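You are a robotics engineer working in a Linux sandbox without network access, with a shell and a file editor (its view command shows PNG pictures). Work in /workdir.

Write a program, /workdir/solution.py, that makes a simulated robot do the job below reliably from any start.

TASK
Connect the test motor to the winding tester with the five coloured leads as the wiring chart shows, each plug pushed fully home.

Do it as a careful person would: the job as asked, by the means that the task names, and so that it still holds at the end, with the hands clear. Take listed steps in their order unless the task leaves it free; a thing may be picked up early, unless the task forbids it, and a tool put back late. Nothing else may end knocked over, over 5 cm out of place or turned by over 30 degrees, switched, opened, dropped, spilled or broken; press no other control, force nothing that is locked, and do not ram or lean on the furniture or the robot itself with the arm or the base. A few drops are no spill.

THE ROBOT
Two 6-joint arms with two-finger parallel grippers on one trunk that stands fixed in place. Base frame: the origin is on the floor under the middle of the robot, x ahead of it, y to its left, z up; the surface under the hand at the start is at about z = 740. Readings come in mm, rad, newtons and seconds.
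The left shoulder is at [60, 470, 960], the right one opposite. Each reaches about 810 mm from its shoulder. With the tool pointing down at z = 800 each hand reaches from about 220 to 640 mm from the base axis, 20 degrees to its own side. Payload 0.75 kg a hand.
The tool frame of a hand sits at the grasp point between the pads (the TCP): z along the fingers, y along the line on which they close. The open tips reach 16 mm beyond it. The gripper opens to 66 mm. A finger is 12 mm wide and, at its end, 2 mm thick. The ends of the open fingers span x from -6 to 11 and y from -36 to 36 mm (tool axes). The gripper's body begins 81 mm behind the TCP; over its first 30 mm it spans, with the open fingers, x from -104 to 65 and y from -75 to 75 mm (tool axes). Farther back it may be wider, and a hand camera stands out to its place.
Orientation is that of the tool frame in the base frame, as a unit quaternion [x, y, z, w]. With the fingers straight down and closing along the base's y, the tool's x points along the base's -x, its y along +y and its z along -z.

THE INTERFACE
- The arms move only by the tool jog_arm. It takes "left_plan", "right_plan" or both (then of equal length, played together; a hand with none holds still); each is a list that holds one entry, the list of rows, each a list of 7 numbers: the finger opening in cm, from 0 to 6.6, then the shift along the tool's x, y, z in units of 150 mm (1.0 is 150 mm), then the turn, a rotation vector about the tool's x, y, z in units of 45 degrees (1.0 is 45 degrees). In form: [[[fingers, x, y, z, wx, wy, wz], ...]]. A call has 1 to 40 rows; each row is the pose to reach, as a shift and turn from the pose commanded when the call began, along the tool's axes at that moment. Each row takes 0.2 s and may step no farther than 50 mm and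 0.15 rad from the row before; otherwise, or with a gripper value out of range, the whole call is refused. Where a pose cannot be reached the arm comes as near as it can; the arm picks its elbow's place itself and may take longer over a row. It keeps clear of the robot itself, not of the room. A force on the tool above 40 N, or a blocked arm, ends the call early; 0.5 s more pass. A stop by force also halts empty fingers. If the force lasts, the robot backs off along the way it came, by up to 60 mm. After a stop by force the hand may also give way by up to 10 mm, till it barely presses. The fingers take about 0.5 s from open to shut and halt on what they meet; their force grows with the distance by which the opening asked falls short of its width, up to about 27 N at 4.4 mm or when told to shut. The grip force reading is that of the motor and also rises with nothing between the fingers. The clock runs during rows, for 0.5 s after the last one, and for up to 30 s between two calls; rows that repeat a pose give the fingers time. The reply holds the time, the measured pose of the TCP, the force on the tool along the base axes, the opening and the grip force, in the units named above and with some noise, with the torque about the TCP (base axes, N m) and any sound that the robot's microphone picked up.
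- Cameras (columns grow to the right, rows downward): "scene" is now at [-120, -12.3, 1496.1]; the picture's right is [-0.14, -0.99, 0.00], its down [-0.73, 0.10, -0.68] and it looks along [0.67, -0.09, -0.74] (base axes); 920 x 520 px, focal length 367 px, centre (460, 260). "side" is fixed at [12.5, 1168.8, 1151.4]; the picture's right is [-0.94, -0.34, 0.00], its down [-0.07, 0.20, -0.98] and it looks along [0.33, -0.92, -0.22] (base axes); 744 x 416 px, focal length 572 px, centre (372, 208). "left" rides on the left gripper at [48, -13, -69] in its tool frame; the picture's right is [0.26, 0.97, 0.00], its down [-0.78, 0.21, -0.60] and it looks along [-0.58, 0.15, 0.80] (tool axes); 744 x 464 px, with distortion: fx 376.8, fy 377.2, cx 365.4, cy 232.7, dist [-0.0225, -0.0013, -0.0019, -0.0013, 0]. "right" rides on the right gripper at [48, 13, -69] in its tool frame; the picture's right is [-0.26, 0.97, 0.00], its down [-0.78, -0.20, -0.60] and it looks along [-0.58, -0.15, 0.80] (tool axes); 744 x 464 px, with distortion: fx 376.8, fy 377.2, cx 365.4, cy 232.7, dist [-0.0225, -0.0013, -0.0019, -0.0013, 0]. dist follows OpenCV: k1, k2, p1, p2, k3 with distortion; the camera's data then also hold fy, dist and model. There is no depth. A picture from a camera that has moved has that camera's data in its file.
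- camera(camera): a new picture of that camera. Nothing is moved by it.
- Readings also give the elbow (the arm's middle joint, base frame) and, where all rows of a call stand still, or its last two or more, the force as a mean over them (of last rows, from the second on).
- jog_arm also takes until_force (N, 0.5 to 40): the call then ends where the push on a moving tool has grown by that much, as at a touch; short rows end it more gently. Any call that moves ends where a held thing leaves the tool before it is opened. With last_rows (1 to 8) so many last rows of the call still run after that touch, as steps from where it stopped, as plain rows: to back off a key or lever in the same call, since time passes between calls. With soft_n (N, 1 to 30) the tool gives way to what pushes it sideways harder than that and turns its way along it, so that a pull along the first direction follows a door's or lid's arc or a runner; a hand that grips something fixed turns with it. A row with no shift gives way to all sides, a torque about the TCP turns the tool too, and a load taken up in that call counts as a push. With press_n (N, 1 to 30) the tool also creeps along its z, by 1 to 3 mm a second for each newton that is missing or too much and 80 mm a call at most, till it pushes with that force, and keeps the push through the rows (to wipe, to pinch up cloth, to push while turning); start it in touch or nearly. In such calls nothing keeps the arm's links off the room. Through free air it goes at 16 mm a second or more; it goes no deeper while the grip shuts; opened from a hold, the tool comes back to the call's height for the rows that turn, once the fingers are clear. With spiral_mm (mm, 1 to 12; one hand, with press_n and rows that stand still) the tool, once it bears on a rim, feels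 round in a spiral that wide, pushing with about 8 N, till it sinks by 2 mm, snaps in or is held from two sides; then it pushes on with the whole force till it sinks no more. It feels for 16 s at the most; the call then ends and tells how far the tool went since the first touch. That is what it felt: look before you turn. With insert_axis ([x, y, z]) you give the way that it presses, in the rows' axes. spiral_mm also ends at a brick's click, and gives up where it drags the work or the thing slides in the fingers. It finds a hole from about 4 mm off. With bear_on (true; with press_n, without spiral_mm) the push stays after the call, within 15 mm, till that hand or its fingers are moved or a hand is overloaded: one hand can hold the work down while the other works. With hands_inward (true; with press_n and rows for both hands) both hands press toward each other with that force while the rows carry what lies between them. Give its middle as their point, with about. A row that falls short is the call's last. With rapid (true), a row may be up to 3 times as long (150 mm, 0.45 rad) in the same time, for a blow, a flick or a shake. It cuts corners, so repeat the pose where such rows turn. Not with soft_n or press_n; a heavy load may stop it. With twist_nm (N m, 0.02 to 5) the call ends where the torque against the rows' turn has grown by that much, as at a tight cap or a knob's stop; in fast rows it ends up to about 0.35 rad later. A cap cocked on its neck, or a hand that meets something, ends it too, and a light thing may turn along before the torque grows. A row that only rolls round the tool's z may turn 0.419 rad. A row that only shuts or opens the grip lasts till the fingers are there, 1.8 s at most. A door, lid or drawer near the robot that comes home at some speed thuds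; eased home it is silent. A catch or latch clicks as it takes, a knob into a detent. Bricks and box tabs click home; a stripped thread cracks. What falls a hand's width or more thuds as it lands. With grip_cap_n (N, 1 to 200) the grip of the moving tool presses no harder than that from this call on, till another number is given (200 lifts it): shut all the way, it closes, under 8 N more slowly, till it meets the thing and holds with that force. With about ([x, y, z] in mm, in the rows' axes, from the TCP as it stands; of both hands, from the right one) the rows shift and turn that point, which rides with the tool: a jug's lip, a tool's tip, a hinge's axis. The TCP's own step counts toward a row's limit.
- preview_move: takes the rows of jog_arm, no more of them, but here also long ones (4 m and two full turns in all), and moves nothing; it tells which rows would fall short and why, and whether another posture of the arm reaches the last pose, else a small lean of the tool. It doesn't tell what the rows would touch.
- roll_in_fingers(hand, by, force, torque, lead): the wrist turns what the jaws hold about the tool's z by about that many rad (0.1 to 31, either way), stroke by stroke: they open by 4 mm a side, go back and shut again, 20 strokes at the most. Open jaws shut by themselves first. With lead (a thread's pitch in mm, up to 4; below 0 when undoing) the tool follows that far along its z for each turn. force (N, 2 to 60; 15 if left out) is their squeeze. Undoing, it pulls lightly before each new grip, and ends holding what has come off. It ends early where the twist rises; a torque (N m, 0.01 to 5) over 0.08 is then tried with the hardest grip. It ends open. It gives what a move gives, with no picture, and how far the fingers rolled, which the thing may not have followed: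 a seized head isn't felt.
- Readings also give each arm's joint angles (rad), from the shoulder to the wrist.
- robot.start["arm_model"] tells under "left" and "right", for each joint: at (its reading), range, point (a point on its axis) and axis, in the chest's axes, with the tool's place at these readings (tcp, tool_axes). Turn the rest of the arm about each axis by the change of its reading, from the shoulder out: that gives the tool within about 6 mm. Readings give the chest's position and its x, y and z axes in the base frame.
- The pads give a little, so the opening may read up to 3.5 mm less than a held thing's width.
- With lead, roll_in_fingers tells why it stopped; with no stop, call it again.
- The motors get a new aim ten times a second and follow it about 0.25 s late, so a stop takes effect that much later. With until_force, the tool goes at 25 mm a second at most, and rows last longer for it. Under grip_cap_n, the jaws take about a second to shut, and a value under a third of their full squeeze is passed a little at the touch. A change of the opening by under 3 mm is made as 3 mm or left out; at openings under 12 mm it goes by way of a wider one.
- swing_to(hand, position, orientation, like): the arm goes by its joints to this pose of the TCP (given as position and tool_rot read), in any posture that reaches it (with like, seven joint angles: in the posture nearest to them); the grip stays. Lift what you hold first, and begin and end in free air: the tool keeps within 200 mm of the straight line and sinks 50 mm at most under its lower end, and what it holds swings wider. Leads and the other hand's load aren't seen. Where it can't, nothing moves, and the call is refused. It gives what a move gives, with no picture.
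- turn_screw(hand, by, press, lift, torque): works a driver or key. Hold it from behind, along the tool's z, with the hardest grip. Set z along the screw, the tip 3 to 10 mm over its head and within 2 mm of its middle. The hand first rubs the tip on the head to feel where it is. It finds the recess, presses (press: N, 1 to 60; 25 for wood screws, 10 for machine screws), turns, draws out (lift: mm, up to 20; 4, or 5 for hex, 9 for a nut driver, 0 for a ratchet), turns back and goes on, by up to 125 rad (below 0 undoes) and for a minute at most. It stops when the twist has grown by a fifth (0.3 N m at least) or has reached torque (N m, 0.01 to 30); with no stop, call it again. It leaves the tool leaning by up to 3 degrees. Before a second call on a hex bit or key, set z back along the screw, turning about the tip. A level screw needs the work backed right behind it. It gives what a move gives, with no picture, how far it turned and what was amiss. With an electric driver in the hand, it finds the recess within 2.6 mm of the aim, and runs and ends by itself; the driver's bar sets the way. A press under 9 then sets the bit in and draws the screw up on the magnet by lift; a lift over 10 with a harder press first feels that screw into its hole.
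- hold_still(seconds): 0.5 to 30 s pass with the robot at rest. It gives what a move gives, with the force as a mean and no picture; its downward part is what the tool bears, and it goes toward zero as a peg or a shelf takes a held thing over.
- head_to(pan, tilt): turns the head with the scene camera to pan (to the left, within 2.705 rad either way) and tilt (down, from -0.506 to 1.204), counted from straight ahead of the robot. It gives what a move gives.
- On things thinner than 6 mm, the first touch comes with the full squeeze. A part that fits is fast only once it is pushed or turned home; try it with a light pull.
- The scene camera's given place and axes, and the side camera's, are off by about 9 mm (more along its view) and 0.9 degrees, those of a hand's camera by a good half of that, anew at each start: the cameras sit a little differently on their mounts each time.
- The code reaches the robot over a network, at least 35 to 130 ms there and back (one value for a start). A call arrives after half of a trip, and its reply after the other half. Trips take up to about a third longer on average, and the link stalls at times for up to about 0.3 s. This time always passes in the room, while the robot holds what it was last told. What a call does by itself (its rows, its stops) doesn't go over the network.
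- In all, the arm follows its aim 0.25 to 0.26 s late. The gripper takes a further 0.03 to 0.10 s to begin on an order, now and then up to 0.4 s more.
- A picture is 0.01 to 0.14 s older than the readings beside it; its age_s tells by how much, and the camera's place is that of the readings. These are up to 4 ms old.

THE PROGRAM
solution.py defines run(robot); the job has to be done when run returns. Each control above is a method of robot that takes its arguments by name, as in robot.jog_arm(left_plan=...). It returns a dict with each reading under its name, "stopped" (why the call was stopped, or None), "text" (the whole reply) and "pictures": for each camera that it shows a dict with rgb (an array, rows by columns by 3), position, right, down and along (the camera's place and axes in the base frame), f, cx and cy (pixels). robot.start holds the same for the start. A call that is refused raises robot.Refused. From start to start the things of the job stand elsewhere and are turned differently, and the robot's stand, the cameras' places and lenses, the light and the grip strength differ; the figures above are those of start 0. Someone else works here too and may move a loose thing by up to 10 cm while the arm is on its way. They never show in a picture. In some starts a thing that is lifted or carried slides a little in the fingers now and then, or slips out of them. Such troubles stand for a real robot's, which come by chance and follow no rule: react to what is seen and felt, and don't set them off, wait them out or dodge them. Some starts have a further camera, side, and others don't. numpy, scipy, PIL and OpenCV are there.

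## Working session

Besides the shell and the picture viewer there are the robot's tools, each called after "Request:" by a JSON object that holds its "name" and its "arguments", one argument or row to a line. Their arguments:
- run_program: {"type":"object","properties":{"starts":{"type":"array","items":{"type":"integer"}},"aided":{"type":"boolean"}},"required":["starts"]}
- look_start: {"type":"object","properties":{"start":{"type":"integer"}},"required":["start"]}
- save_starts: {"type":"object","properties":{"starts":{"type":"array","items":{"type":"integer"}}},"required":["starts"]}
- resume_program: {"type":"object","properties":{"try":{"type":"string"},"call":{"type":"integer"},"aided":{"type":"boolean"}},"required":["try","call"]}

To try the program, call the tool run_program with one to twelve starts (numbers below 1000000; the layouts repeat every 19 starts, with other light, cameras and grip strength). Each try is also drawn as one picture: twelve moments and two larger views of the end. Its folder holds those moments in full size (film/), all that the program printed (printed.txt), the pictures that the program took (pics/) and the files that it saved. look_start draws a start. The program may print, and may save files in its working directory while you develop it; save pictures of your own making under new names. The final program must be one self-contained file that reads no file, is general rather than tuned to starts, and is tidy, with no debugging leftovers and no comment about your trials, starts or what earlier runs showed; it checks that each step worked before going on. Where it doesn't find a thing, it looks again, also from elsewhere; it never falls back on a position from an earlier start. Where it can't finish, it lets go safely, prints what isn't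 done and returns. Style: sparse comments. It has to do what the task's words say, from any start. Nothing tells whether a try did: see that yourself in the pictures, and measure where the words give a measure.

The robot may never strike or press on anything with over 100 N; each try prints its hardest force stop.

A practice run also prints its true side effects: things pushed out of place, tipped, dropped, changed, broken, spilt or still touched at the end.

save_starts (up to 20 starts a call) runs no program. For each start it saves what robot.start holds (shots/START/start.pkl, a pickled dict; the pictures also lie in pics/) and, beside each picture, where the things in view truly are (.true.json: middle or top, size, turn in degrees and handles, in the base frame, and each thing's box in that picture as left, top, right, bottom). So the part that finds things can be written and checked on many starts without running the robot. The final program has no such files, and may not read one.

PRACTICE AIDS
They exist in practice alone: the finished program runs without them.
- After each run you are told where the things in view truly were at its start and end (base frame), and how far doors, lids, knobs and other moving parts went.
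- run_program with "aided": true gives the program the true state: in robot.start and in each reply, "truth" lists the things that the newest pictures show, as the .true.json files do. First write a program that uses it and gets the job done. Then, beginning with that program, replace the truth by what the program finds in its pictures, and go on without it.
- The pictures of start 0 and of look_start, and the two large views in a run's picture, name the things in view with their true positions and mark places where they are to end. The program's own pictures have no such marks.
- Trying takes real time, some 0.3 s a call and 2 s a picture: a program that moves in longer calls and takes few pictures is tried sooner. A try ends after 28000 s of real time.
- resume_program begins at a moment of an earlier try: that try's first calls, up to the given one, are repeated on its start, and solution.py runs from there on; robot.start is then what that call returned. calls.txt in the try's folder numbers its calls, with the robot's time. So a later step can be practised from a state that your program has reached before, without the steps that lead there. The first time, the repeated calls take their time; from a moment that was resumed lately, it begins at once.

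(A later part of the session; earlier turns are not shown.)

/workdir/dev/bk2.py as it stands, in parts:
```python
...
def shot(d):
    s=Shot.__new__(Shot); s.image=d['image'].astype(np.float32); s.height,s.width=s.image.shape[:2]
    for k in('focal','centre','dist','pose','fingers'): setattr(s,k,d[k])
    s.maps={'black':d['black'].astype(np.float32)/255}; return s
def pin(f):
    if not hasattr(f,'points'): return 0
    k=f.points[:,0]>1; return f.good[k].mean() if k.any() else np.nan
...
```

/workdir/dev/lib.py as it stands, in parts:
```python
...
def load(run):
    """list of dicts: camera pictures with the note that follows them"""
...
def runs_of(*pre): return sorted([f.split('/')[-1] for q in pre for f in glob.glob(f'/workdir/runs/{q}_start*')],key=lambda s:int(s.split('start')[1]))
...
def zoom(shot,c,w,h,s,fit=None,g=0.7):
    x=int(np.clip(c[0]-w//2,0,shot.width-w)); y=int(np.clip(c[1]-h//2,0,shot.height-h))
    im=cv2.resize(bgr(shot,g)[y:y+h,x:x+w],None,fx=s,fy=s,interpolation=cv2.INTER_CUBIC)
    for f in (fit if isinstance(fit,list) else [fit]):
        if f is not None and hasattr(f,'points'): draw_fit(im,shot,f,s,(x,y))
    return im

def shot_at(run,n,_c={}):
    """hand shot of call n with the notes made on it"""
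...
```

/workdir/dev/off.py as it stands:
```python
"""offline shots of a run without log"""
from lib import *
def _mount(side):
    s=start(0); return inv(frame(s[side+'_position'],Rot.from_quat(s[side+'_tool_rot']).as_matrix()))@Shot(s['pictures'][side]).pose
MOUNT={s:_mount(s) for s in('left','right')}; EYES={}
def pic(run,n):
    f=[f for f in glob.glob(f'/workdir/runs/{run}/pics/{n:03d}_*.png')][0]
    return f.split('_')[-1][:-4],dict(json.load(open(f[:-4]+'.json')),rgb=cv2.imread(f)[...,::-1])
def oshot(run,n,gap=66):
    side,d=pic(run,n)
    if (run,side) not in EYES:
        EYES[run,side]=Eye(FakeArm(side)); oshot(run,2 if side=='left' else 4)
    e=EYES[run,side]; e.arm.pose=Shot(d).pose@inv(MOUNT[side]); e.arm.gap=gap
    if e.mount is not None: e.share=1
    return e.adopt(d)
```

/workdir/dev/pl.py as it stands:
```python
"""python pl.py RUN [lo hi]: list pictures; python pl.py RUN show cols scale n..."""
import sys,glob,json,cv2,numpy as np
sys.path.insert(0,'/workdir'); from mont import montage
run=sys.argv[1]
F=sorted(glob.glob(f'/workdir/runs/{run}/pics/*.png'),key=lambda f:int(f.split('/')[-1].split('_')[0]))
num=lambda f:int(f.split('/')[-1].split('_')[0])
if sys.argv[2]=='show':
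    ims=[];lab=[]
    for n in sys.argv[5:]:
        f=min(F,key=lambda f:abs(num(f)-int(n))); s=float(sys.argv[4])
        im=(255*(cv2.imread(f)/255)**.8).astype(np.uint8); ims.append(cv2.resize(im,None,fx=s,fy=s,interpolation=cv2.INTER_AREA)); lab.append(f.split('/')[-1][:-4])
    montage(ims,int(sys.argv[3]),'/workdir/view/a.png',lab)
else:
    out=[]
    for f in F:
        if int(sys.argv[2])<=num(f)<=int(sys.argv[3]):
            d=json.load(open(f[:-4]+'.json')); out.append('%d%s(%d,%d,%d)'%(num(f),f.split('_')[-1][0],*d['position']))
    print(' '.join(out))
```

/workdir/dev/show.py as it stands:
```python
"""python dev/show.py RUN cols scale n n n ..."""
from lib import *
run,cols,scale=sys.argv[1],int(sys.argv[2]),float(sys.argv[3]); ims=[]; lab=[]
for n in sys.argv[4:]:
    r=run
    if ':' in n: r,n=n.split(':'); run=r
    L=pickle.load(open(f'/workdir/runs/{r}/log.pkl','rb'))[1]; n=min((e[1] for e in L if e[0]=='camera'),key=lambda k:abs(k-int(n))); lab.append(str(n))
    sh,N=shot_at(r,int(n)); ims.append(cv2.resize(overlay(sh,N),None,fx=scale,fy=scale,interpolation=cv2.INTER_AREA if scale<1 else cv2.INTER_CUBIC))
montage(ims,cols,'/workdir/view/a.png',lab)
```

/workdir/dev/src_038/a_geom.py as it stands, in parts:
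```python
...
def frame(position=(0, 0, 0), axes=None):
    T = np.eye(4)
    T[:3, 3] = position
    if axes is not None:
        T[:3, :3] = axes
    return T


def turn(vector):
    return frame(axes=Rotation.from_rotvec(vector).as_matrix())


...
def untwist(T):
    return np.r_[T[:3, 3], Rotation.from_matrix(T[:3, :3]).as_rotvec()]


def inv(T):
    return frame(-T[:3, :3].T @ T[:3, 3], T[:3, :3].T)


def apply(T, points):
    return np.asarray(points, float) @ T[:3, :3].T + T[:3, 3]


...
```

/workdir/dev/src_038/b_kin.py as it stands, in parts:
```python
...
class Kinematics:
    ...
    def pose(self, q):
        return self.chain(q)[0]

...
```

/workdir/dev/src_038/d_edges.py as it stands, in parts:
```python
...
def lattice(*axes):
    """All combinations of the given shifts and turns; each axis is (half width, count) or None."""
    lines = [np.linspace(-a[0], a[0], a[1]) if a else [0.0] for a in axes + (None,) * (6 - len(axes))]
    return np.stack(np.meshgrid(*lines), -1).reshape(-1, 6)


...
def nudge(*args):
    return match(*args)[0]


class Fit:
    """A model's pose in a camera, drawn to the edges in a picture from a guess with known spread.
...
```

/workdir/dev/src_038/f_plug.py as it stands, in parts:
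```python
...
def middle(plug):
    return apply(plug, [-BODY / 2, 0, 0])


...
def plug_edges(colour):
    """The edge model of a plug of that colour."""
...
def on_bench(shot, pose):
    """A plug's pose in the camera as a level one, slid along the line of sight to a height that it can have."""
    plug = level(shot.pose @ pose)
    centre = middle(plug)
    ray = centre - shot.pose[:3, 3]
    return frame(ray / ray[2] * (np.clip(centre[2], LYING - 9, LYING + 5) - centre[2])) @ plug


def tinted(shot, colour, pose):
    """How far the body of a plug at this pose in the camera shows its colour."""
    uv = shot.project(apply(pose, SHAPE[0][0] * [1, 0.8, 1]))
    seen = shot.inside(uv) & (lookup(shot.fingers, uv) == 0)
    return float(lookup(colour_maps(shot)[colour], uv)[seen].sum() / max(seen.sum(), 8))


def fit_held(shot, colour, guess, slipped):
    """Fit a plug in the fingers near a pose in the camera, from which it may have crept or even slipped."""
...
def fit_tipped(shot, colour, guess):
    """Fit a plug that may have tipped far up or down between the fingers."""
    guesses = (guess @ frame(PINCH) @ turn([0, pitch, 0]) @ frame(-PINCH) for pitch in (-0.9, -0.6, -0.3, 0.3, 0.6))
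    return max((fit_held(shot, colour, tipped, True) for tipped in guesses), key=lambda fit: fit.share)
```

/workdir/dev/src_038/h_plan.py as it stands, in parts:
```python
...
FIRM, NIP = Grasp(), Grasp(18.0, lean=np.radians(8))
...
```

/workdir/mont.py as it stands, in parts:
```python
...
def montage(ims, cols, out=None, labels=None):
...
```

View /workdir/view/a.png

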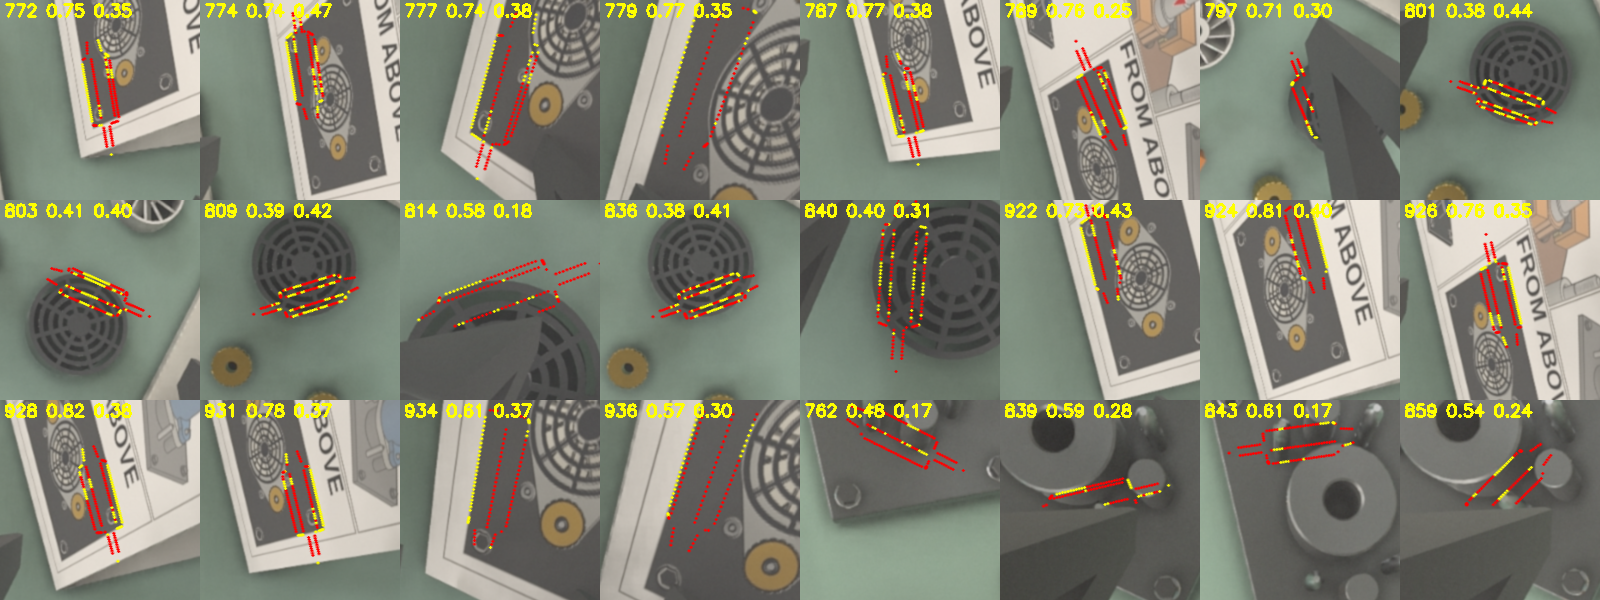

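```bash
cd /workdir/dev; cat > bk4.py <<'E'
from bk2 import *
I=pickle.load(open('sights.pkl','rb'))
print([(i['run'][1:],i['n'],round(i['score'],2),round(i['share'],2)) for i in I if not i['close'] and 0.35<i['score']<0.66])
res={}
for d in D:
    sh=shot(d); model,guess=plug_edges('black'),inv(sh.pose)@d['p']
    starts=[nudge(sh,model,guess,lattice((12,21),(5,13),(6,5),None,None,(0.12,7)),2,sh.fingers),
            nudge(sh,model,guess,lattice((3,7),(1,3),(6,5),None,None,(0.08,5)),2,sh.fingers),guess]
    starts+=[guess@frame([0,y,0]) for y in(-1.2,1.2)]
    F=[Fit(sh,model,guess,[5,5,4,0.08,0.08,0.1],(4,3,2.5),sh.fingers,s) for s in starts]
    r=turn([np.pi/6,0,0]); F+=[Fit(sh,model,guess@r,[5,5,4,0.08,0.08,0.1],(4,3,2.5),sh.fingers,s@r) for s in starts[:3]]
    for f in F: f.t=tinted(sh,'black',f.pose); f.side=abs(apply(inv(d['p']),middle(on_bench(sh,f.pose)))[1]); f.pin=pin(f)
    for name,idx in (('0',[0]),('01',[0,1]),('02',[0,2]),('012',[0,1,2]),('01234',range(5)),('012r',[0,1,2,5,6,7]),('02r',[0,2,5,7]),('all',range(8))):
        f=max((F[k] for k in idx),key=lambda f:f.count*f.t); res.setdefault(name,[]).append((f.share,f.pin,f.t,f.side))
for k,R in res.items():
    R=np.array(R); print(k,'share',np.percentile(R[:,0],[0,1,5,10,25,50]).round(2).tolist(),'pin<.4: %d'%(R[:,1]<0.4).sum(),'tint<.8: %d'%(R[:,2]<.8).sum(),'side>2.5: %d'%(R[:,3]>2.5).sum(),'last',R[-14:,0].round(2).tolist())
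E
python bk4.py
```

```text
[('32_start48', 468, 0.44, 0), ('32_start53', 616, 0.49, 0), ('32_start53', 630, 0.42, 0), ('32_start53', 672, 0.53, 0.4), ('34_start67', 53, 0.59, 0.32), ('34_start67', 434, 0.45, 0), ('35_start67', 372, 0.4, 0.45), ('35_start67', 374, 0.61, 0.3), ('35_start86', 376, 0.55, 0.42), ('37_start88', 127, 0.66, 0.25), ('37_start93', 43, 0.4, 0.42), ('37_start93', 64, 0.4, 0.41), ('37_start93', 67, 0.4, 0), ('37_start93', 81, 0.43, 0.25), ('37_start93', 95, 0.41, 0.28), ('38_start105', 478, 0.54, 0.5), ('37_start110', 536, 0.66, 0.49), ('37_start129', 740, 0.51, 0)]
0 share [0.19, 0.24, 0.33, 0.43, 0.54, 0.66] pin<.4: 47 tint<.8: 9 side>2.5: 10 last [0.69, 0.36, 0.68, 0.65, 0.58, 0.68, 0.29, 0.42, 0.22, 0.52, 0.29, 0.44, 0.54, 0.29]
01 share [0.27, 0.31, 0.4, 0.45, 0.56, 0.67] pin<.4: 41 tint<.8: 7 side>2.5: 6 last [0.69, 0.71, 0.69, 0.65, 0.66, 0.68, 0.39, 0.46, 0.48, 0.56, 0.29, 0.44, 0.54, 0.44]
02 share [0.27, 0.31, 0.42, 0.46, 0.56, 0.66] pin<.4: 37 tint<.8: 7 side>2.5: 4 last [0.69, 0.71, 0.68, 0.65, 0.62, 0.7, 0.63, 0.62, 0.5, 0.52, 0.29, 0.44, 0.54, 0.44]
012 share [0.27, 0.31, 0.42, 0.47, 0.56, 0.67] pin<.4: 36 tint<.8: 7 side>2.5: 4 last [0.69, 0.71, 0.69, 0.65, 0.66, 0.7, 0.63, 0.62, 0.5, 0.56, 0.29, 0.44, 0.54, 0.44]
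01234 share [0.29, 0.32, 0.44, 0.5, 0.57, 0.67] pin<.4: 32 tint<.8: 7 side>2.5: 5 last [0.69, 0.71, 0.69, 0.65, 0.66, 0.7, 0.63, 0.62, 0.5, 0.56, 0.29, 0.44, 0.54, 0.44]
012r share [0.27, 0.34, 0.46, 0.5, 0.58, 0.67] pin<.4: 34 tint<.8: 6 side>2.5: 4 last [0.69, 0.71, 0.69, 0.65, 0.66, 0.7, 0.63, 0.62, 0.5, 0.56, 0.36, 0.44, 0.54, 0.44]
02r share [0.27, 0.34, 0.46, 0.5, 0.57, 0.67] pin<.4: 36 tint<.8: 7 side>2.5: 4 last [0.69, 0.71, 0.68, 0.65, 0.62, 0.7, 0.63, 0.62, 0.5, 0.52, 0.36, 0.44, 0.54, 0.44]
all share [0.31, 0.39, 0.48, 0.52, 0.58, 0.68] pin<.4: 29 tint<.8: 6 side>2.5: 5 last [0.69, 0.71, 0.69, 0.65, 0.66, 0.7, 0.63, 0.62, 0.5, 0.56, 0.36, 0.44, 0.54, 0.44]
```

```bash
cd /workdir/dev; python show.py 037_start93 4 0.5 43 81 035_start67:372 035_start86:376 032_start53:616 672 034_start67:53 038_start105:478; awk '$1>=15 && $1<=130' ../runs/037_start93/notes.txt | grep -E "black|trouble" | cut -c1-100 | head -40
```

```text
16 l survey black score 0.84 plug [453. 270. 745.] 114
18 l survey black score 0.87 plug [450. 269. 745.] 114
21 r survey black score 0.86 plug [ 446. -403.  745.] -84
23 r survey black score 0.86 plug [ 456. -407.  745.] -84
24 l job black T set()
26 l sight black score 0.82 plug [450. 269. 745.] 114 0.67/98
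27 l job black T set()
29 l sight black score 0.79 plug [454. 259. 749.] 110 0.20/29
31 l survey black score 0.39 plug [414. 599. 745.] 132
33 l survey black score 0.20 plug [554. 454. 745.] -102
35 l survey black score 0.60 plug [429. 526. 745.] -24
37 l survey black score 0.22 plug [459. 280. 745.] 42
39 l survey black score 0.49 plug [570. -57. 745.] -168
41 l survey black score 0.44 plug [390. 551. 745.] -108
43 l sight black score 0.40 plug [429. 526. 745.] -24 0.42/62
46 l sight black score 0.36 plug [395. 552. 743.] 139 0.29/43
46 l trouble the black plug is not where it was
50 l job black T set()
52 l survey black score 0.42 plug [394. 534. 745.] -90
54 l survey black score 0.22 plug [570. 483. 745.] 36
56 l survey black score 0.60 plug [433. 528. 745.] -18
58 l survey black score 0.23 plug [439. 256. 745.] -126
60 l survey black score 0.47 plug [569. -57. 745.] -168
62 l survey black score 0.42 plug [392. 547. 745.] -102
64 l sight black score 0.40 plug [433. 528. 745.] -18 0.41/61
65 l job black T set()
67 l sight black score 0.40 plug [395. 553. 745.] 137 None
69 l survey black score 0.55 plug [411. 600. 745.] 60
71 l survey black score 0.21 plug [571. 478. 745.] 30
73 l survey black score 0.20 plug [498. 444. 745.] -60
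75 l survey black score 0.20 plug [454. 255. 745.] -72
77 l survey black score 0.50 plug [570. -57. 745.] -168
79 l survey black score 0.50 plug [387. 561. 745.] -120
81 l sight black score 0.43 plug [411. 600. 745.] 60 0.25/29
83 l survey black score 0.53 plug [412. 558. 745.] -120
85 l survey black score 0.20 plug [489. 488. 745.] 96
87 l survey black score 0.19 plug [471. 474. 745.] 144
89 l survey black score 0.22 plug [457. 251. 745.] -66
91 l survey black score 0.48 plug [550. -34. 745.] 150
93 l survey black score 0.50 plug [413. 558. 745.] -114
```

View /workdir/view/a.png

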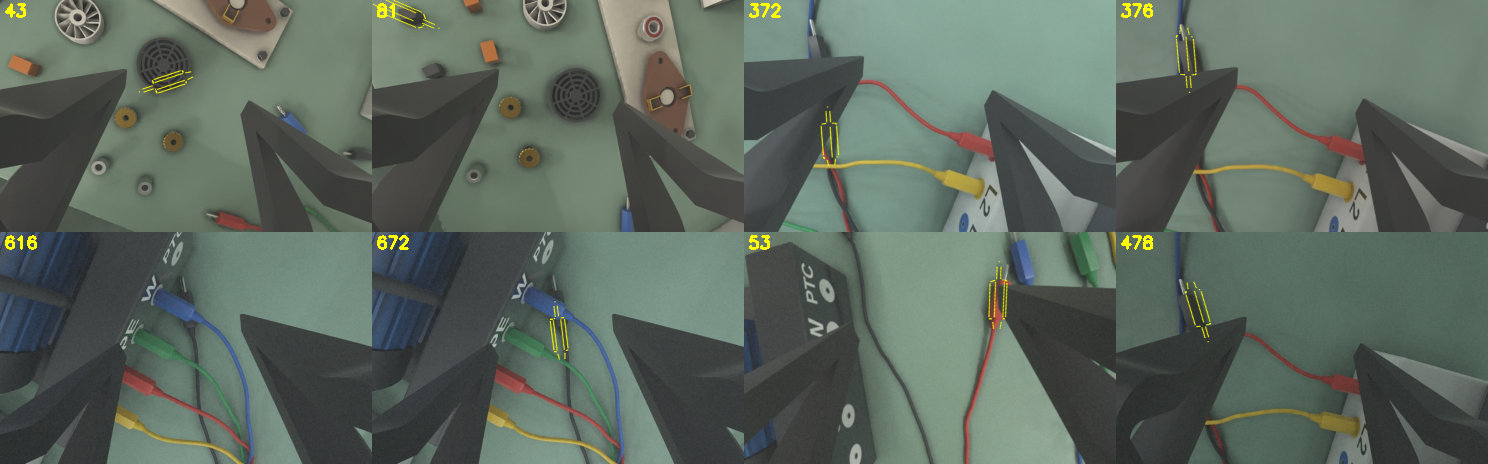

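```bash
cd /workdir/dev; python pl.py 041_start163 show 4 0.5 48 56 67 74 97 106 112 139 147 152 170 190; python pl.py 041_start163 170 260
```

```text
170l(480,105,867) 172l(483,105,866) 174l(487,105,867) 176l(489,107,866) 178l(490,105,866) 180l(492,105,867) 182l(492,104,867) 185l(496,105,867) 187l(503,106,867) 189l(505,105,867) 192l(506,105,866) 194l(510,106,867) 199l(458,103,987) 203r(441,-327,952) 205r(419,-312,955) 208l(221,282,954) 212l(232,281,954) 215l(253,350,865) 217l(265,353,850) 225l(268,353,859) 234l(271,294,840) 240l(272,302,860) 241l(272,302,860) 243l(344,279,969) 245l(450,39,985) 247l(467,32,909) 249l(477,28,866) 251l(484,31,866) 254l(487,29,867) 256l(490,32,865) 258l(481,31,863) 260l(485,32,867)
```

View /workdir/view/a.png

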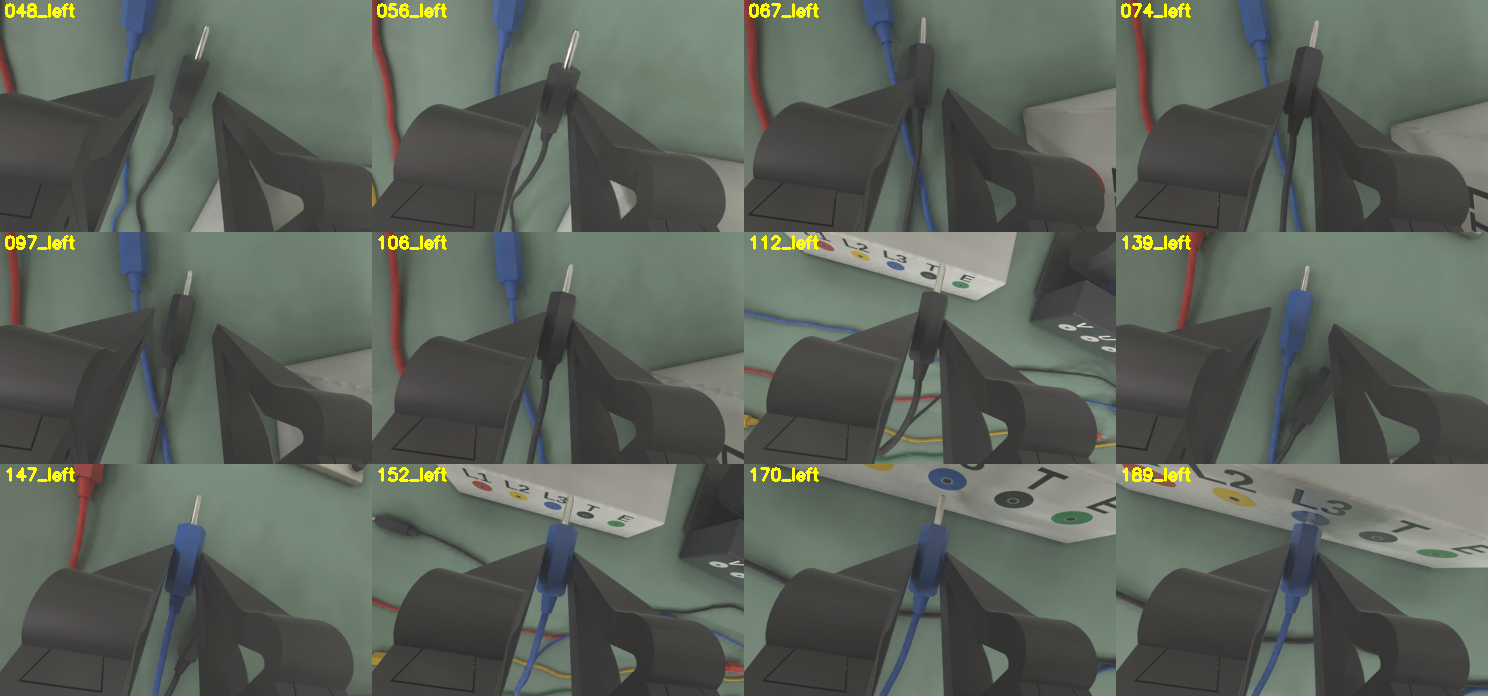

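```bash
cd /workdir/dev; cat > o4.py <<'E'
from off import *
ims=[];lab=[]
def desc(f,mount):
    H=FIRM.pose@mount@f.pose
    return '%.2f/%d x%.1f z%.1f p%.0f r%.0f'%(f.share,f.count,H[0,3],apply(H,[-16,0,0])[2],np.degrees(np.arcsin(H[2,0])),np.degrees(untwist(H)[3]))
run='041_start163'
for n,c in ((74,'black'),(106,'black'),(112,'black'),(147,'blue'),(152,'blue')):
    sh=oshot(run,n,14.6); m=EYES[run,'left'].mount; g=inv(m)@inv(FIRM.pose)
    f=fit_held(sh,c,g,True); t=fit_tipped(sh,c,g); print(n,desc(f,m),'|',desc(t,m))
    ims.append(zoom(sh,(370,190),150,280,2,f,0.6)); lab.append(str(n))
montage(ims,5,'/workdir/view/a.png',lab)
E
python o4.py
```

```text
74 0.80/89 x9.4 z-1.4 p-5 r2 | 0.83/92 x9.4 z-1.1 p-12 r2
106 0.80/82 x2.6 z-0.4 p-5 r10 | 0.77/77 x2.1 z0.6 p-15 r10
112 0.73/75 x3.0 z-1.8 p-2 r10 | 0.65/65 x2.3 z-0.2 p-14 r10
147 0.78/80 x2.3 z1.0 p-3 r-0 | 0.66/67 x1.9 z1.8 p-14 r-0
152 0.77/79 x2.3 z0.9 p-2 r-0 | 0.62/63 x2.0 z1.7 p-14 r-1
```

View /workdir/view/a.png

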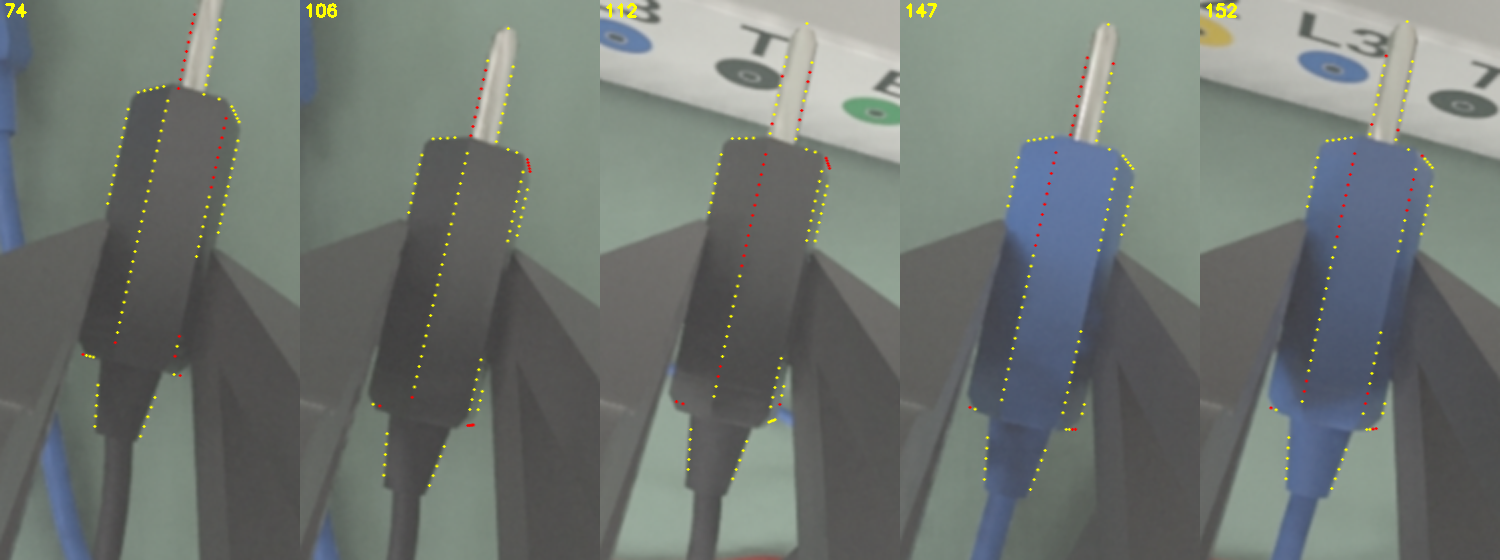

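```bash
cd /workdir/dev; cat > c10.py <<'E'
from lib import *
def desc(pose,share,mount):
    H=FIRM.pose@mount@pose
    return '%.2f x%.1f z%.1f p%.0f r%.0f'%(share,H[0,3],apply(H,[-16,0,0])[2],np.degrees(np.arcsin(H[2,0])),np.degrees(untwist(H)[3]))
ims=[];lab=[]
for run in runs_of(*sys.argv[1:]):
    st,L=pickle.load(open(f'/workdir/runs/{run}/log.pkl','rb')); stage=''
    for e in L:
        if e[0]!='note': continue
        t,v=e[2],e[3]
        if t in('down','view','aim'): stage=t
        if t=='feel': last=e
        if t=='trouble' and ('well enough' in v['why'] or 'slid' in v['why'] or 'sits badly' in v['why']):
            w=last[3]; sh,N=shot_at(run,last[1]); g=inv(w['mount'])@inv(FIRM.pose)
            start=nudge(sh,plug_edges(w['colour']),g,lattice((12,25),(1.5,3),(4.5,5),(0.52,3),None,(0.05,3)),3,sh.fingers)
            f=fit_held(sh,w['colour'],start,False); f=fit_held(sh,w['colour'],f.pose,False)
            print(run[1:],last[1],w['colour'],stage,'gap %.1f'%w['gap'],desc(w['fit']['pose'],w['fit']['share'],w['mount']),'| level',desc(f.pose,f.share,w['mount']))
E
python c10.py 034 035 037 038
```

```text
34_start58 54 black down gap 14.4 0.69 x8.1 z0.1 p1 r9 | level 0.61 x8.7 z-2.0 p-0 r9
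34_start58 146 blue down gap 14.4 0.82 x1.0 z-3.5 p0 r3 | level 0.89 x1.0 z-3.9 p0 r3
34_start62 290 black down gap 14.6 0.82 x11.8 z0.1 p1 r3 | level 0.82 x11.8 z0.1 p1 r3
34_start63 617 black down gap 14.0 0.87 x2.1 z-3.9 p-1 r-12 | level 0.87 x2.1 z-4.0 p-1 r-12
34_start64 129 black down gap 12.7 0.80 x10.2 z-1.8 p1 r-29 | level 0.80 x10.4 z-2.2 p1 r30
34_start64 366 blue down gap 14.2 0.78 x2.2 z-4.1 p1 r-13 | level 0.78 x2.2 z-4.3 p1 r-13
34_start64 406 blue down gap 14.6 0.87 x11.8 z0.5 p3 r1 | level 0.80 x12.0 z0.2 p0 r1
35_start68 62 black down gap 14.4 0.81 x7.5 z-4.3 p-3 r0 | level 0.81 x7.6 z-4.8 p-0 r-0
35_start68 245 green view gap 14.4 0.64 x3.2 z0.6 p-13 r5 | level 0.36 x4.5 z-3.9 p-0 r0
35_start71 457 black down gap 14.4 0.69 x10.5 z0.1 p-0 r6 | level 0.69 x10.5 z0.1 p-0 r6
35_start72 54 black down gap 14.6 0.69 x6.8 z-3.7 p-1 r-0 | level 0.69 x6.8 z-3.9 p-1 r-0
35_start72 81 black down gap 14.2 0.66 x0.5 z-5.3 p2 r12 | level 0.52 x0.1 z-4.3 p-1 r5
35_start73 536 black down gap 14.6 0.67 x15.1 z-0.7 p-3 r-4 | level 0.45 x12.4 z4.5 p0 r31
35_start74 416 blue down gap 12.9 0.80 x2.4 z-4.0 p2 r27 | level 0.72 x2.1 z-3.0 p2 r27
35_start74 459 blue down gap 14.0 0.58 x-0.5 z-6.8 p1 r-16 | level 0.67 x-1.4 z-2.7 p1 r-16
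35_start75 450 blue down gap 14.1 0.88 x3.5 z-3.9 p-0 r-16 | level 0.88 x3.6 z-4.1 p-1 r-16
35_start75 476 blue down gap 14.4 0.75 x1.9 z-4.8 p-4 r-10 | level 0.84 x2.0 z-4.4 p-0 r-11
35_start75 621 blue down gap 12.9 0.88 x14.1 z-0.3 p-1 r-27 | level 0.63 x12.4 z4.6 p1 r-31
37_start83 124 black down gap 12.8 0.76 x8.6 z-4.4 p1 r29 | level 0.73 x7.5 z-1.0 p-1 r31
37_start83 213 black down gap 12.8 0.82 x10.4 z0.9 p1 r-29 | level 0.62 x12.2 z-4.2 p1 r-31
37_start88 224 blue down gap 14.6 0.79 x0.7 z-3.8 p-0 r5 | level 0.85 x0.8 z-4.0 p0 r5
37_start88 266 blue down gap 14.6 0.79 x8.4 z0.2 p1 r6 | level 0.79 x8.5 z0.0 p1 r5
37_start91 378 black down gap 14.6 0.82 x13.1 z-0.3 p1 r0 | level 0.69 x12.6 z1.4 p1 r2
37_start93 461 blue down gap 14.2 0.78 x1.6 z-4.2 p3 r-15 | level 0.76 x1.6 z-4.8 p1 r-15
37_start105 339 green aim gap 12.8 0.54 x0.2 z-1.5 p14 r-30 | level 0.37 x0.9 z-4.2 p-0 r-9
38_start105 709 black down gap 14.4 0.64 x0.9 z-4.0 p-3 r-10 | level 0.49 x1.2 z-4.3 p0 r-18
37_start110 58 black down gap 14.6 0.66 x8.1 z-0.6 p-1 r4 | level 0.60 x8.0 z-0.3 p0 r4
37_start110 85 black down gap 14.3 0.67 x2.3 z-4.8 p2 r10 | level 0.59 x2.3 z-4.9 p-1 r10
38_start132 274 yellow aim gap 12.6 0.70 x-5.5 z-6.2 p8 r31 | level 0.59 x-4.8 z-5.1 p1 r-29
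38_start132 621 blue down gap 12.9 0.72 x9.7 z-2.8 p-0 r-24 | level 0.83 x8.6 z0.7 p-0 r33
38_start132 660 blue down gap 14.4 0.89 x10.6 z0.1 p1 r-9 | level 0.83 x11.2 z-1.8 p-1 r-10
38_start137 480 black down gap 14.4 0.81 x12.5 z-0.9 p-2 r-9 | level 0.82 x12.6 z-1.0 p-1 r-9
```

```bash
cd /workdir; ls; ls src dev; wc -l src/*; cat src/f_plug.py
```

```text
build.py
dev
mont.py
pics
runs
shots
solution.py
src
start0
view
dev:
a1.py
a2.py
a3.py
a4.py
am.py
b1.py
b2.py
base.py
bk0.py
bk1.py
bk2.py
bk3.py
bk4.py
brief.py
c1.py
c10.py
c2.py
c3.py
c4.py
c5.py
c6.py
c7.py
c8.py
c9.py
cal0.pkl
chartcheck.py
e1.py
e10.py
e2.py
e29.py
e29b.py
e3.py
e30.py
e31.py
e32.py
e33.py
e4.py
e5.py
e6.py
e7.py
e8.py
e9.py
ed.py
f1.py
final_041.py
firsts.pkl
g1.py
g2.py
g3.py
g4.py
g5.py
g6.py
gr.py
h1.pkl
h1.py
h2.pkl
h2.py
h3.py
ins.pkl
ins.sh
k1.py
k2.py
k3.py
k4.py
k5.py
k6.py
k7.py
lib.py
log.py
o1.py
o2.py
o3.py
o4.py
off.py
p0.txt
p1.py
p1.txt
p2.py
p_tip.py
p_tow.py
pl.py
plan1.py
plan2.py
plan3.py
plan4.py
plugfits.pkl
res.py
s1.py
s2.pkl
s2.py
s3.py
s4.pkl
s4.py
show.py
sights.pkl
sol_027.py
sol_028.py
sol_038.py
src_023
src_026
src_028
src_029
src_032
src_034
src_035
src_037
src_038
t1.py
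t2.py
t3.py
t4.py
t5.py
t6.py
t7.py
tools.py
v.py
v1.py
v2.py
v3.py
x1.py
x_again.py
z1.py
z2.py
z3.py

src:
a_geom.py
b_kin.py
c_arm.py
d_edges.py
e_hand.py
f_plug.py
g_panel.py
h_plan.py
i_work.py
j_insert.py
z_run.py
   96 src/a_geom.py
   46 src/b_kin.py
  113 src/c_arm.py
   96 src/d_edges.py
   51 src/e_hand.py
  145 src/f_plug.py
  101 src/g_panel.py
  141 src/h_plan.py
  414 src/i_work.py
  174 src/j_insert.py
  190 src/z_run.py
 1567 total
# A plug's frame lies in the front face of its six-sided body, x along the pin.
PIN, BODY, RELIEF, RADIUS = 18.0, 36.0, 11.0, 8.0
TABLE, LYING = 740.0, 746.9
PINCH = np.array([-15.3, 0, 0])
# Each colour against the bench's green: log red/green and log blue/green.
TINTS = {"red": (1.3, 0.1), "yellow": (0.45, -1.1), "blue": (-0.2, 0.8), "green": (-0.6, -0.4), "black": None}
STEPS = {"red": (-0.8, 0.45, 0.35), "yellow": (-0.5, -0.2, 0.8), "blue": (0.45, 0.45, -0.75),
         "green": (0.7, -0.6, 0.4), "black": (-0.1, 0.95, 0.15)}


def middle(plug):
    return apply(plug, [-BODY / 2, 0, 0])


def colour_maps(shot):
    """How much each pixel looks like each lead's colour, or like anything else but the bench, from 0 to 1."""
    if not hasattr(shot, "maps"):
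        logs = np.log(shot.image + 5)
        tint = logs[..., ::2] - logs[..., 1:2]
        bench = (tint[..., 0] < -0.07) & (tint[..., 0] > -0.45) & (np.abs(tint[..., 1] + 0.12) < 0.2) & (shot.fingers == 0)
        bench &= logs[..., 1] > np.log(60)
        tint -= np.median(tint[bench], axis=0) if bench.sum() > 2000 else np.array([-0.2, -0.12], np.float32)
        level = np.median(logs[..., 1][bench]) if bench.sum() > 2000 else np.log(125)
        small = cv2.resize(np.where(shot.fingers, np.float32(level), logs[..., 1]), None, fx=0.125, fy=0.125, interpolation=cv2.INTER_AREA)
        around = np.minimum(cv2.morphologyEx(small, cv2.MORPH_CLOSE, np.ones((17, 17))), level + 0.2)
        shade = cv2.resize(around, (shot.width, shot.height)) - logs[..., 1]
        shot.maps = {"other": np.clip((np.linalg.norm(cv2.blur(tint, (3, 3)), axis=2) - 0.14) / 0.06, 0, 1)}
        for name, way in TINTS.items():
            if way is None:
                grey = np.clip(1.6 - np.linalg.norm(tint - [0.2, 0.14], axis=2) / 0.15, 0, 1)
                value = np.clip((shade - 0.35) / 0.3, 0, 1) * grey
            else:
                along, across = np.moveaxis(tint @ (np.array([way, (way[1], -way[0])]).T / np.dot(way, way)), 2, 0)
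                value = np.clip((along - 1.2 * np.abs(across) - 0.2) / 0.25, 0, 1)
            shot.maps[name] = (value * (shot.fingers == 0)).astype(np.float32)
    return shot.maps


def patch(us, vs):
    return np.array([(u, v, 0.0) for u in us for v in vs])


SHAPE = [(patch(np.linspace(-33, -3, 7), (-5.5, -2, 2, 5.5)), 0.8), (patch((-39, -42, -45), (0,)), 0.1),
         (patch((-49, -53), (0,)), 0.1), (patch(np.linspace(-33, -3, 7), (-11, 11)), -0.6),
         (patch((3, 6), (-6, -3, 3, 6)), -0.3), (patch((-41, -46), (-8, 8)), -0.3)]


def spot_plug(shot, colour, near, reach, hidden, swing=180):
    """The best match to a plug on the bench within reach (mm) and swing (degrees) of a pose: score and pose."""
    seen, centre, size = colour_maps(shot)[colour] * (hidden == 0), middle(near)[:2], reach + 36
    grid = np.mgrid[-size:size:1.5, -size:size:1.5].transpose(1, 2, 0) + centre
    uv = shot.see(np.dstack([grid, np.full(grid.shape[:2], LYING)]))
    ground = lookup(seen, uv) * shot.inside(uv, 0)
    nearest = 258 if colour == "black" else 195  # the gap in front of the bench looks black, too
    thick = cv2.blur(ground, (7, 7)) * (np.abs(grid - centre).max(2) < reach) * (grid[..., 0] > nearest)
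    places = np.argwhere((thick > 0.6) & (thick >= cv2.dilate(thick, np.ones((3, 3))) - 0.15))
    if len(places) == 0:
        return 0.0, None
    places = places[np.argsort(-cv2.blur(ground, (13, 13))[tuple(places.T)], kind="stable")]
    places = places[::1 + len(places) // 1500]
    points = np.vstack([p for p, _ in SHAPE]) + [BODY / 2, 0, 0]
    weights = np.concatenate([np.full(len(p), w / len(p)) for p, w in SHAPE])
    best = 0.0, None
    for yaw in heading(near) + np.radians(np.arange(-swing, swing + 1, 6)):
        score = lookup(ground, (places[:, None] + apply(turn([0, 0, yaw]), points)[:, :2] / 1.5)[..., ::-1]) @ weights
        if score.max() > best[0]:
            best = float(score.max()), yawed([*grid[tuple(places[score.argmax()])], LYING - 2], yaw) @ frame([BODY / 2, 0, 0])
    return best


def plug_edges(colour):
    """The edge model of a plug of that colour."""
    angles = np.radians(np.arange(0, 360, 60))
    corners = RADIUS * np.c_[np.zeros(6), np.cos(angles), np.sin(angles)]
    faces = unit(corners + np.roll(corners, -1, 0))
    x = np.array([1.0, 0, 0])

    def model(eye):
        facing = faces @ eye > RADIUS * 0.87
        side = unit(np.cross(x, eye))
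        parts = []

        def add(a, b, outward, want, weight, clear=0.0):
            points, tangents = outline([(a, b)], 1.3)
            tangents *= np.sign(np.cross(tangents, points - eye) @ outward)[:, None]
            keep = np.abs(points @ side) >= clear
            parts.append(np.c_[points, tangents, np.tile([*want, weight], (len(points), 1))][keep])

        for k in range(6):
            a, b = corners[k], corners[(k + 1) % 6]
            if facing[k] != facing[k - 1]:
                add(a - 1.5 * x, a - (BODY - 1.5) * x, a, STEPS[colour], 1.0)
            elif facing[k] and abs(a @ side) < 6:
                add(a - 1.5 * x, a - (BODY - 1.5) * x, side, (0, 0, 0), 0.7)
            for end, way, clear in ((0.0, 1, 2.8), (-BODY, -1, 5.5)):
                if facing[k] != (way * (eye[0] - end) > 0):
                    add(0.9 * a + 0.1 * b + end * x, 0.1 * a + 0.9 * b + end * x, way * x, STEPS[colour], 2.0, clear)
        for s in (side, -side):
            add(1.8 * s + 2 * x, 1.8 * s + (PIN - 4) * x, s, (0, 0, 0), 0.1)
            add(4.1 * s - (BODY + 3) * x, 3.1 * s - (BODY + RELIEF - 1) * x, s, STEPS[colour], 0.4)
        add((PIN + 0.4) * x - 0.7 * side, (PIN + 0.4) * x + 0.7 * side, x, (0, 0, 0), 4.0)
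        rows = np.vstack(parts)
        return rows[:, :3], rows[:, 3:6], rows[:, 6:9], rows[:, 9]

    return model


def fit_lying(shot, colour, pose):
    """Refine the pose of a plug that was spotted on the bench."""
    model, guess = plug_edges(colour), inv(shot.pose) @ pose
    start = nudge(shot, model, guess, lattice((12, 21), (5, 13), (6, 5), None, None, (0.12, 7)), 2, shot.fingers)
    return Fit(shot, model, guess, [5, 5, 4, 0.08, 0.08, 0.1], (4, 3, 2.5), shot.fingers, start)


def on_bench(shot, pose):
    """A plug's pose in the camera as a level one, slid along the line of sight to a height that it can have."""
    plug = level(shot.pose @ pose)
    centre = middle(plug)
    ray = centre - shot.pose[:3, 3]
    return frame(ray / ray[2] * (np.clip(centre[2], LYING - 9, LYING + 5) - centre[2])) @ plug


def tinted(shot, colour, pose):
    """How far the body of a plug at this pose in the camera shows its colour."""
    uv = shot.project(apply(pose, SHAPE[0][0] * [1, 0.8, 1]))
    seen = shot.inside(uv) & (lookup(shot.fingers, uv) == 0)
    return float(lookup(colour_maps(shot)[colour], uv)[seen].sum() / max(seen.sum(), 8))


def fit_held(shot, colour, guess, slipped):
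    """Fit a plug in the fingers near a pose in the camera, from which it may have crept or even slipped."""
    model, start = plug_edges(colour), guess
    if slipped:
        start = nudge(shot, model, start, lattice((12, 17), (1.5, 3), (4.5, 3), (0.52, 3), (0.24, 5), (0.05, 3)), 3, shot.fingers)
    start = nudge(shot, model, start, lattice((2, 9), (1, 5), None, None, None, (0.03, 3)), 2, shot.fingers)
    spread, reaches = ([6, 1.5, 3, 0.15, 0.09, 0.04], (7, 4, 3, 2.5)) if slipped else ([2, 1.5, 0.5, 0.15, 0.02, 0.04], (3, 2.5, 2.5))
    fits = [Fit(shot, model, guess @ turn([roll, 0, 0]), spread, reaches, shot.fingers, start @ turn([roll, 0, 0]))
            for roll in (0, -0.35, 0.35)]
    return max(fits, key=lambda fit: fit.share + 0.05 * (fit is fits[0]))


def fit_tipped(shot, colour, guess):
    """Fit a plug that may have tipped far up or down between the fingers."""
    guesses = (guess @ frame(PINCH) @ turn([0, pitch, 0]) @ frame(-PINCH) for pitch in (-0.9, -0.6, -0.3, 0.3, 0.6))
    return max((fit_held(shot, colour, tipped, True) for tipped in guesses), key=lambda fit: fit.share)
```

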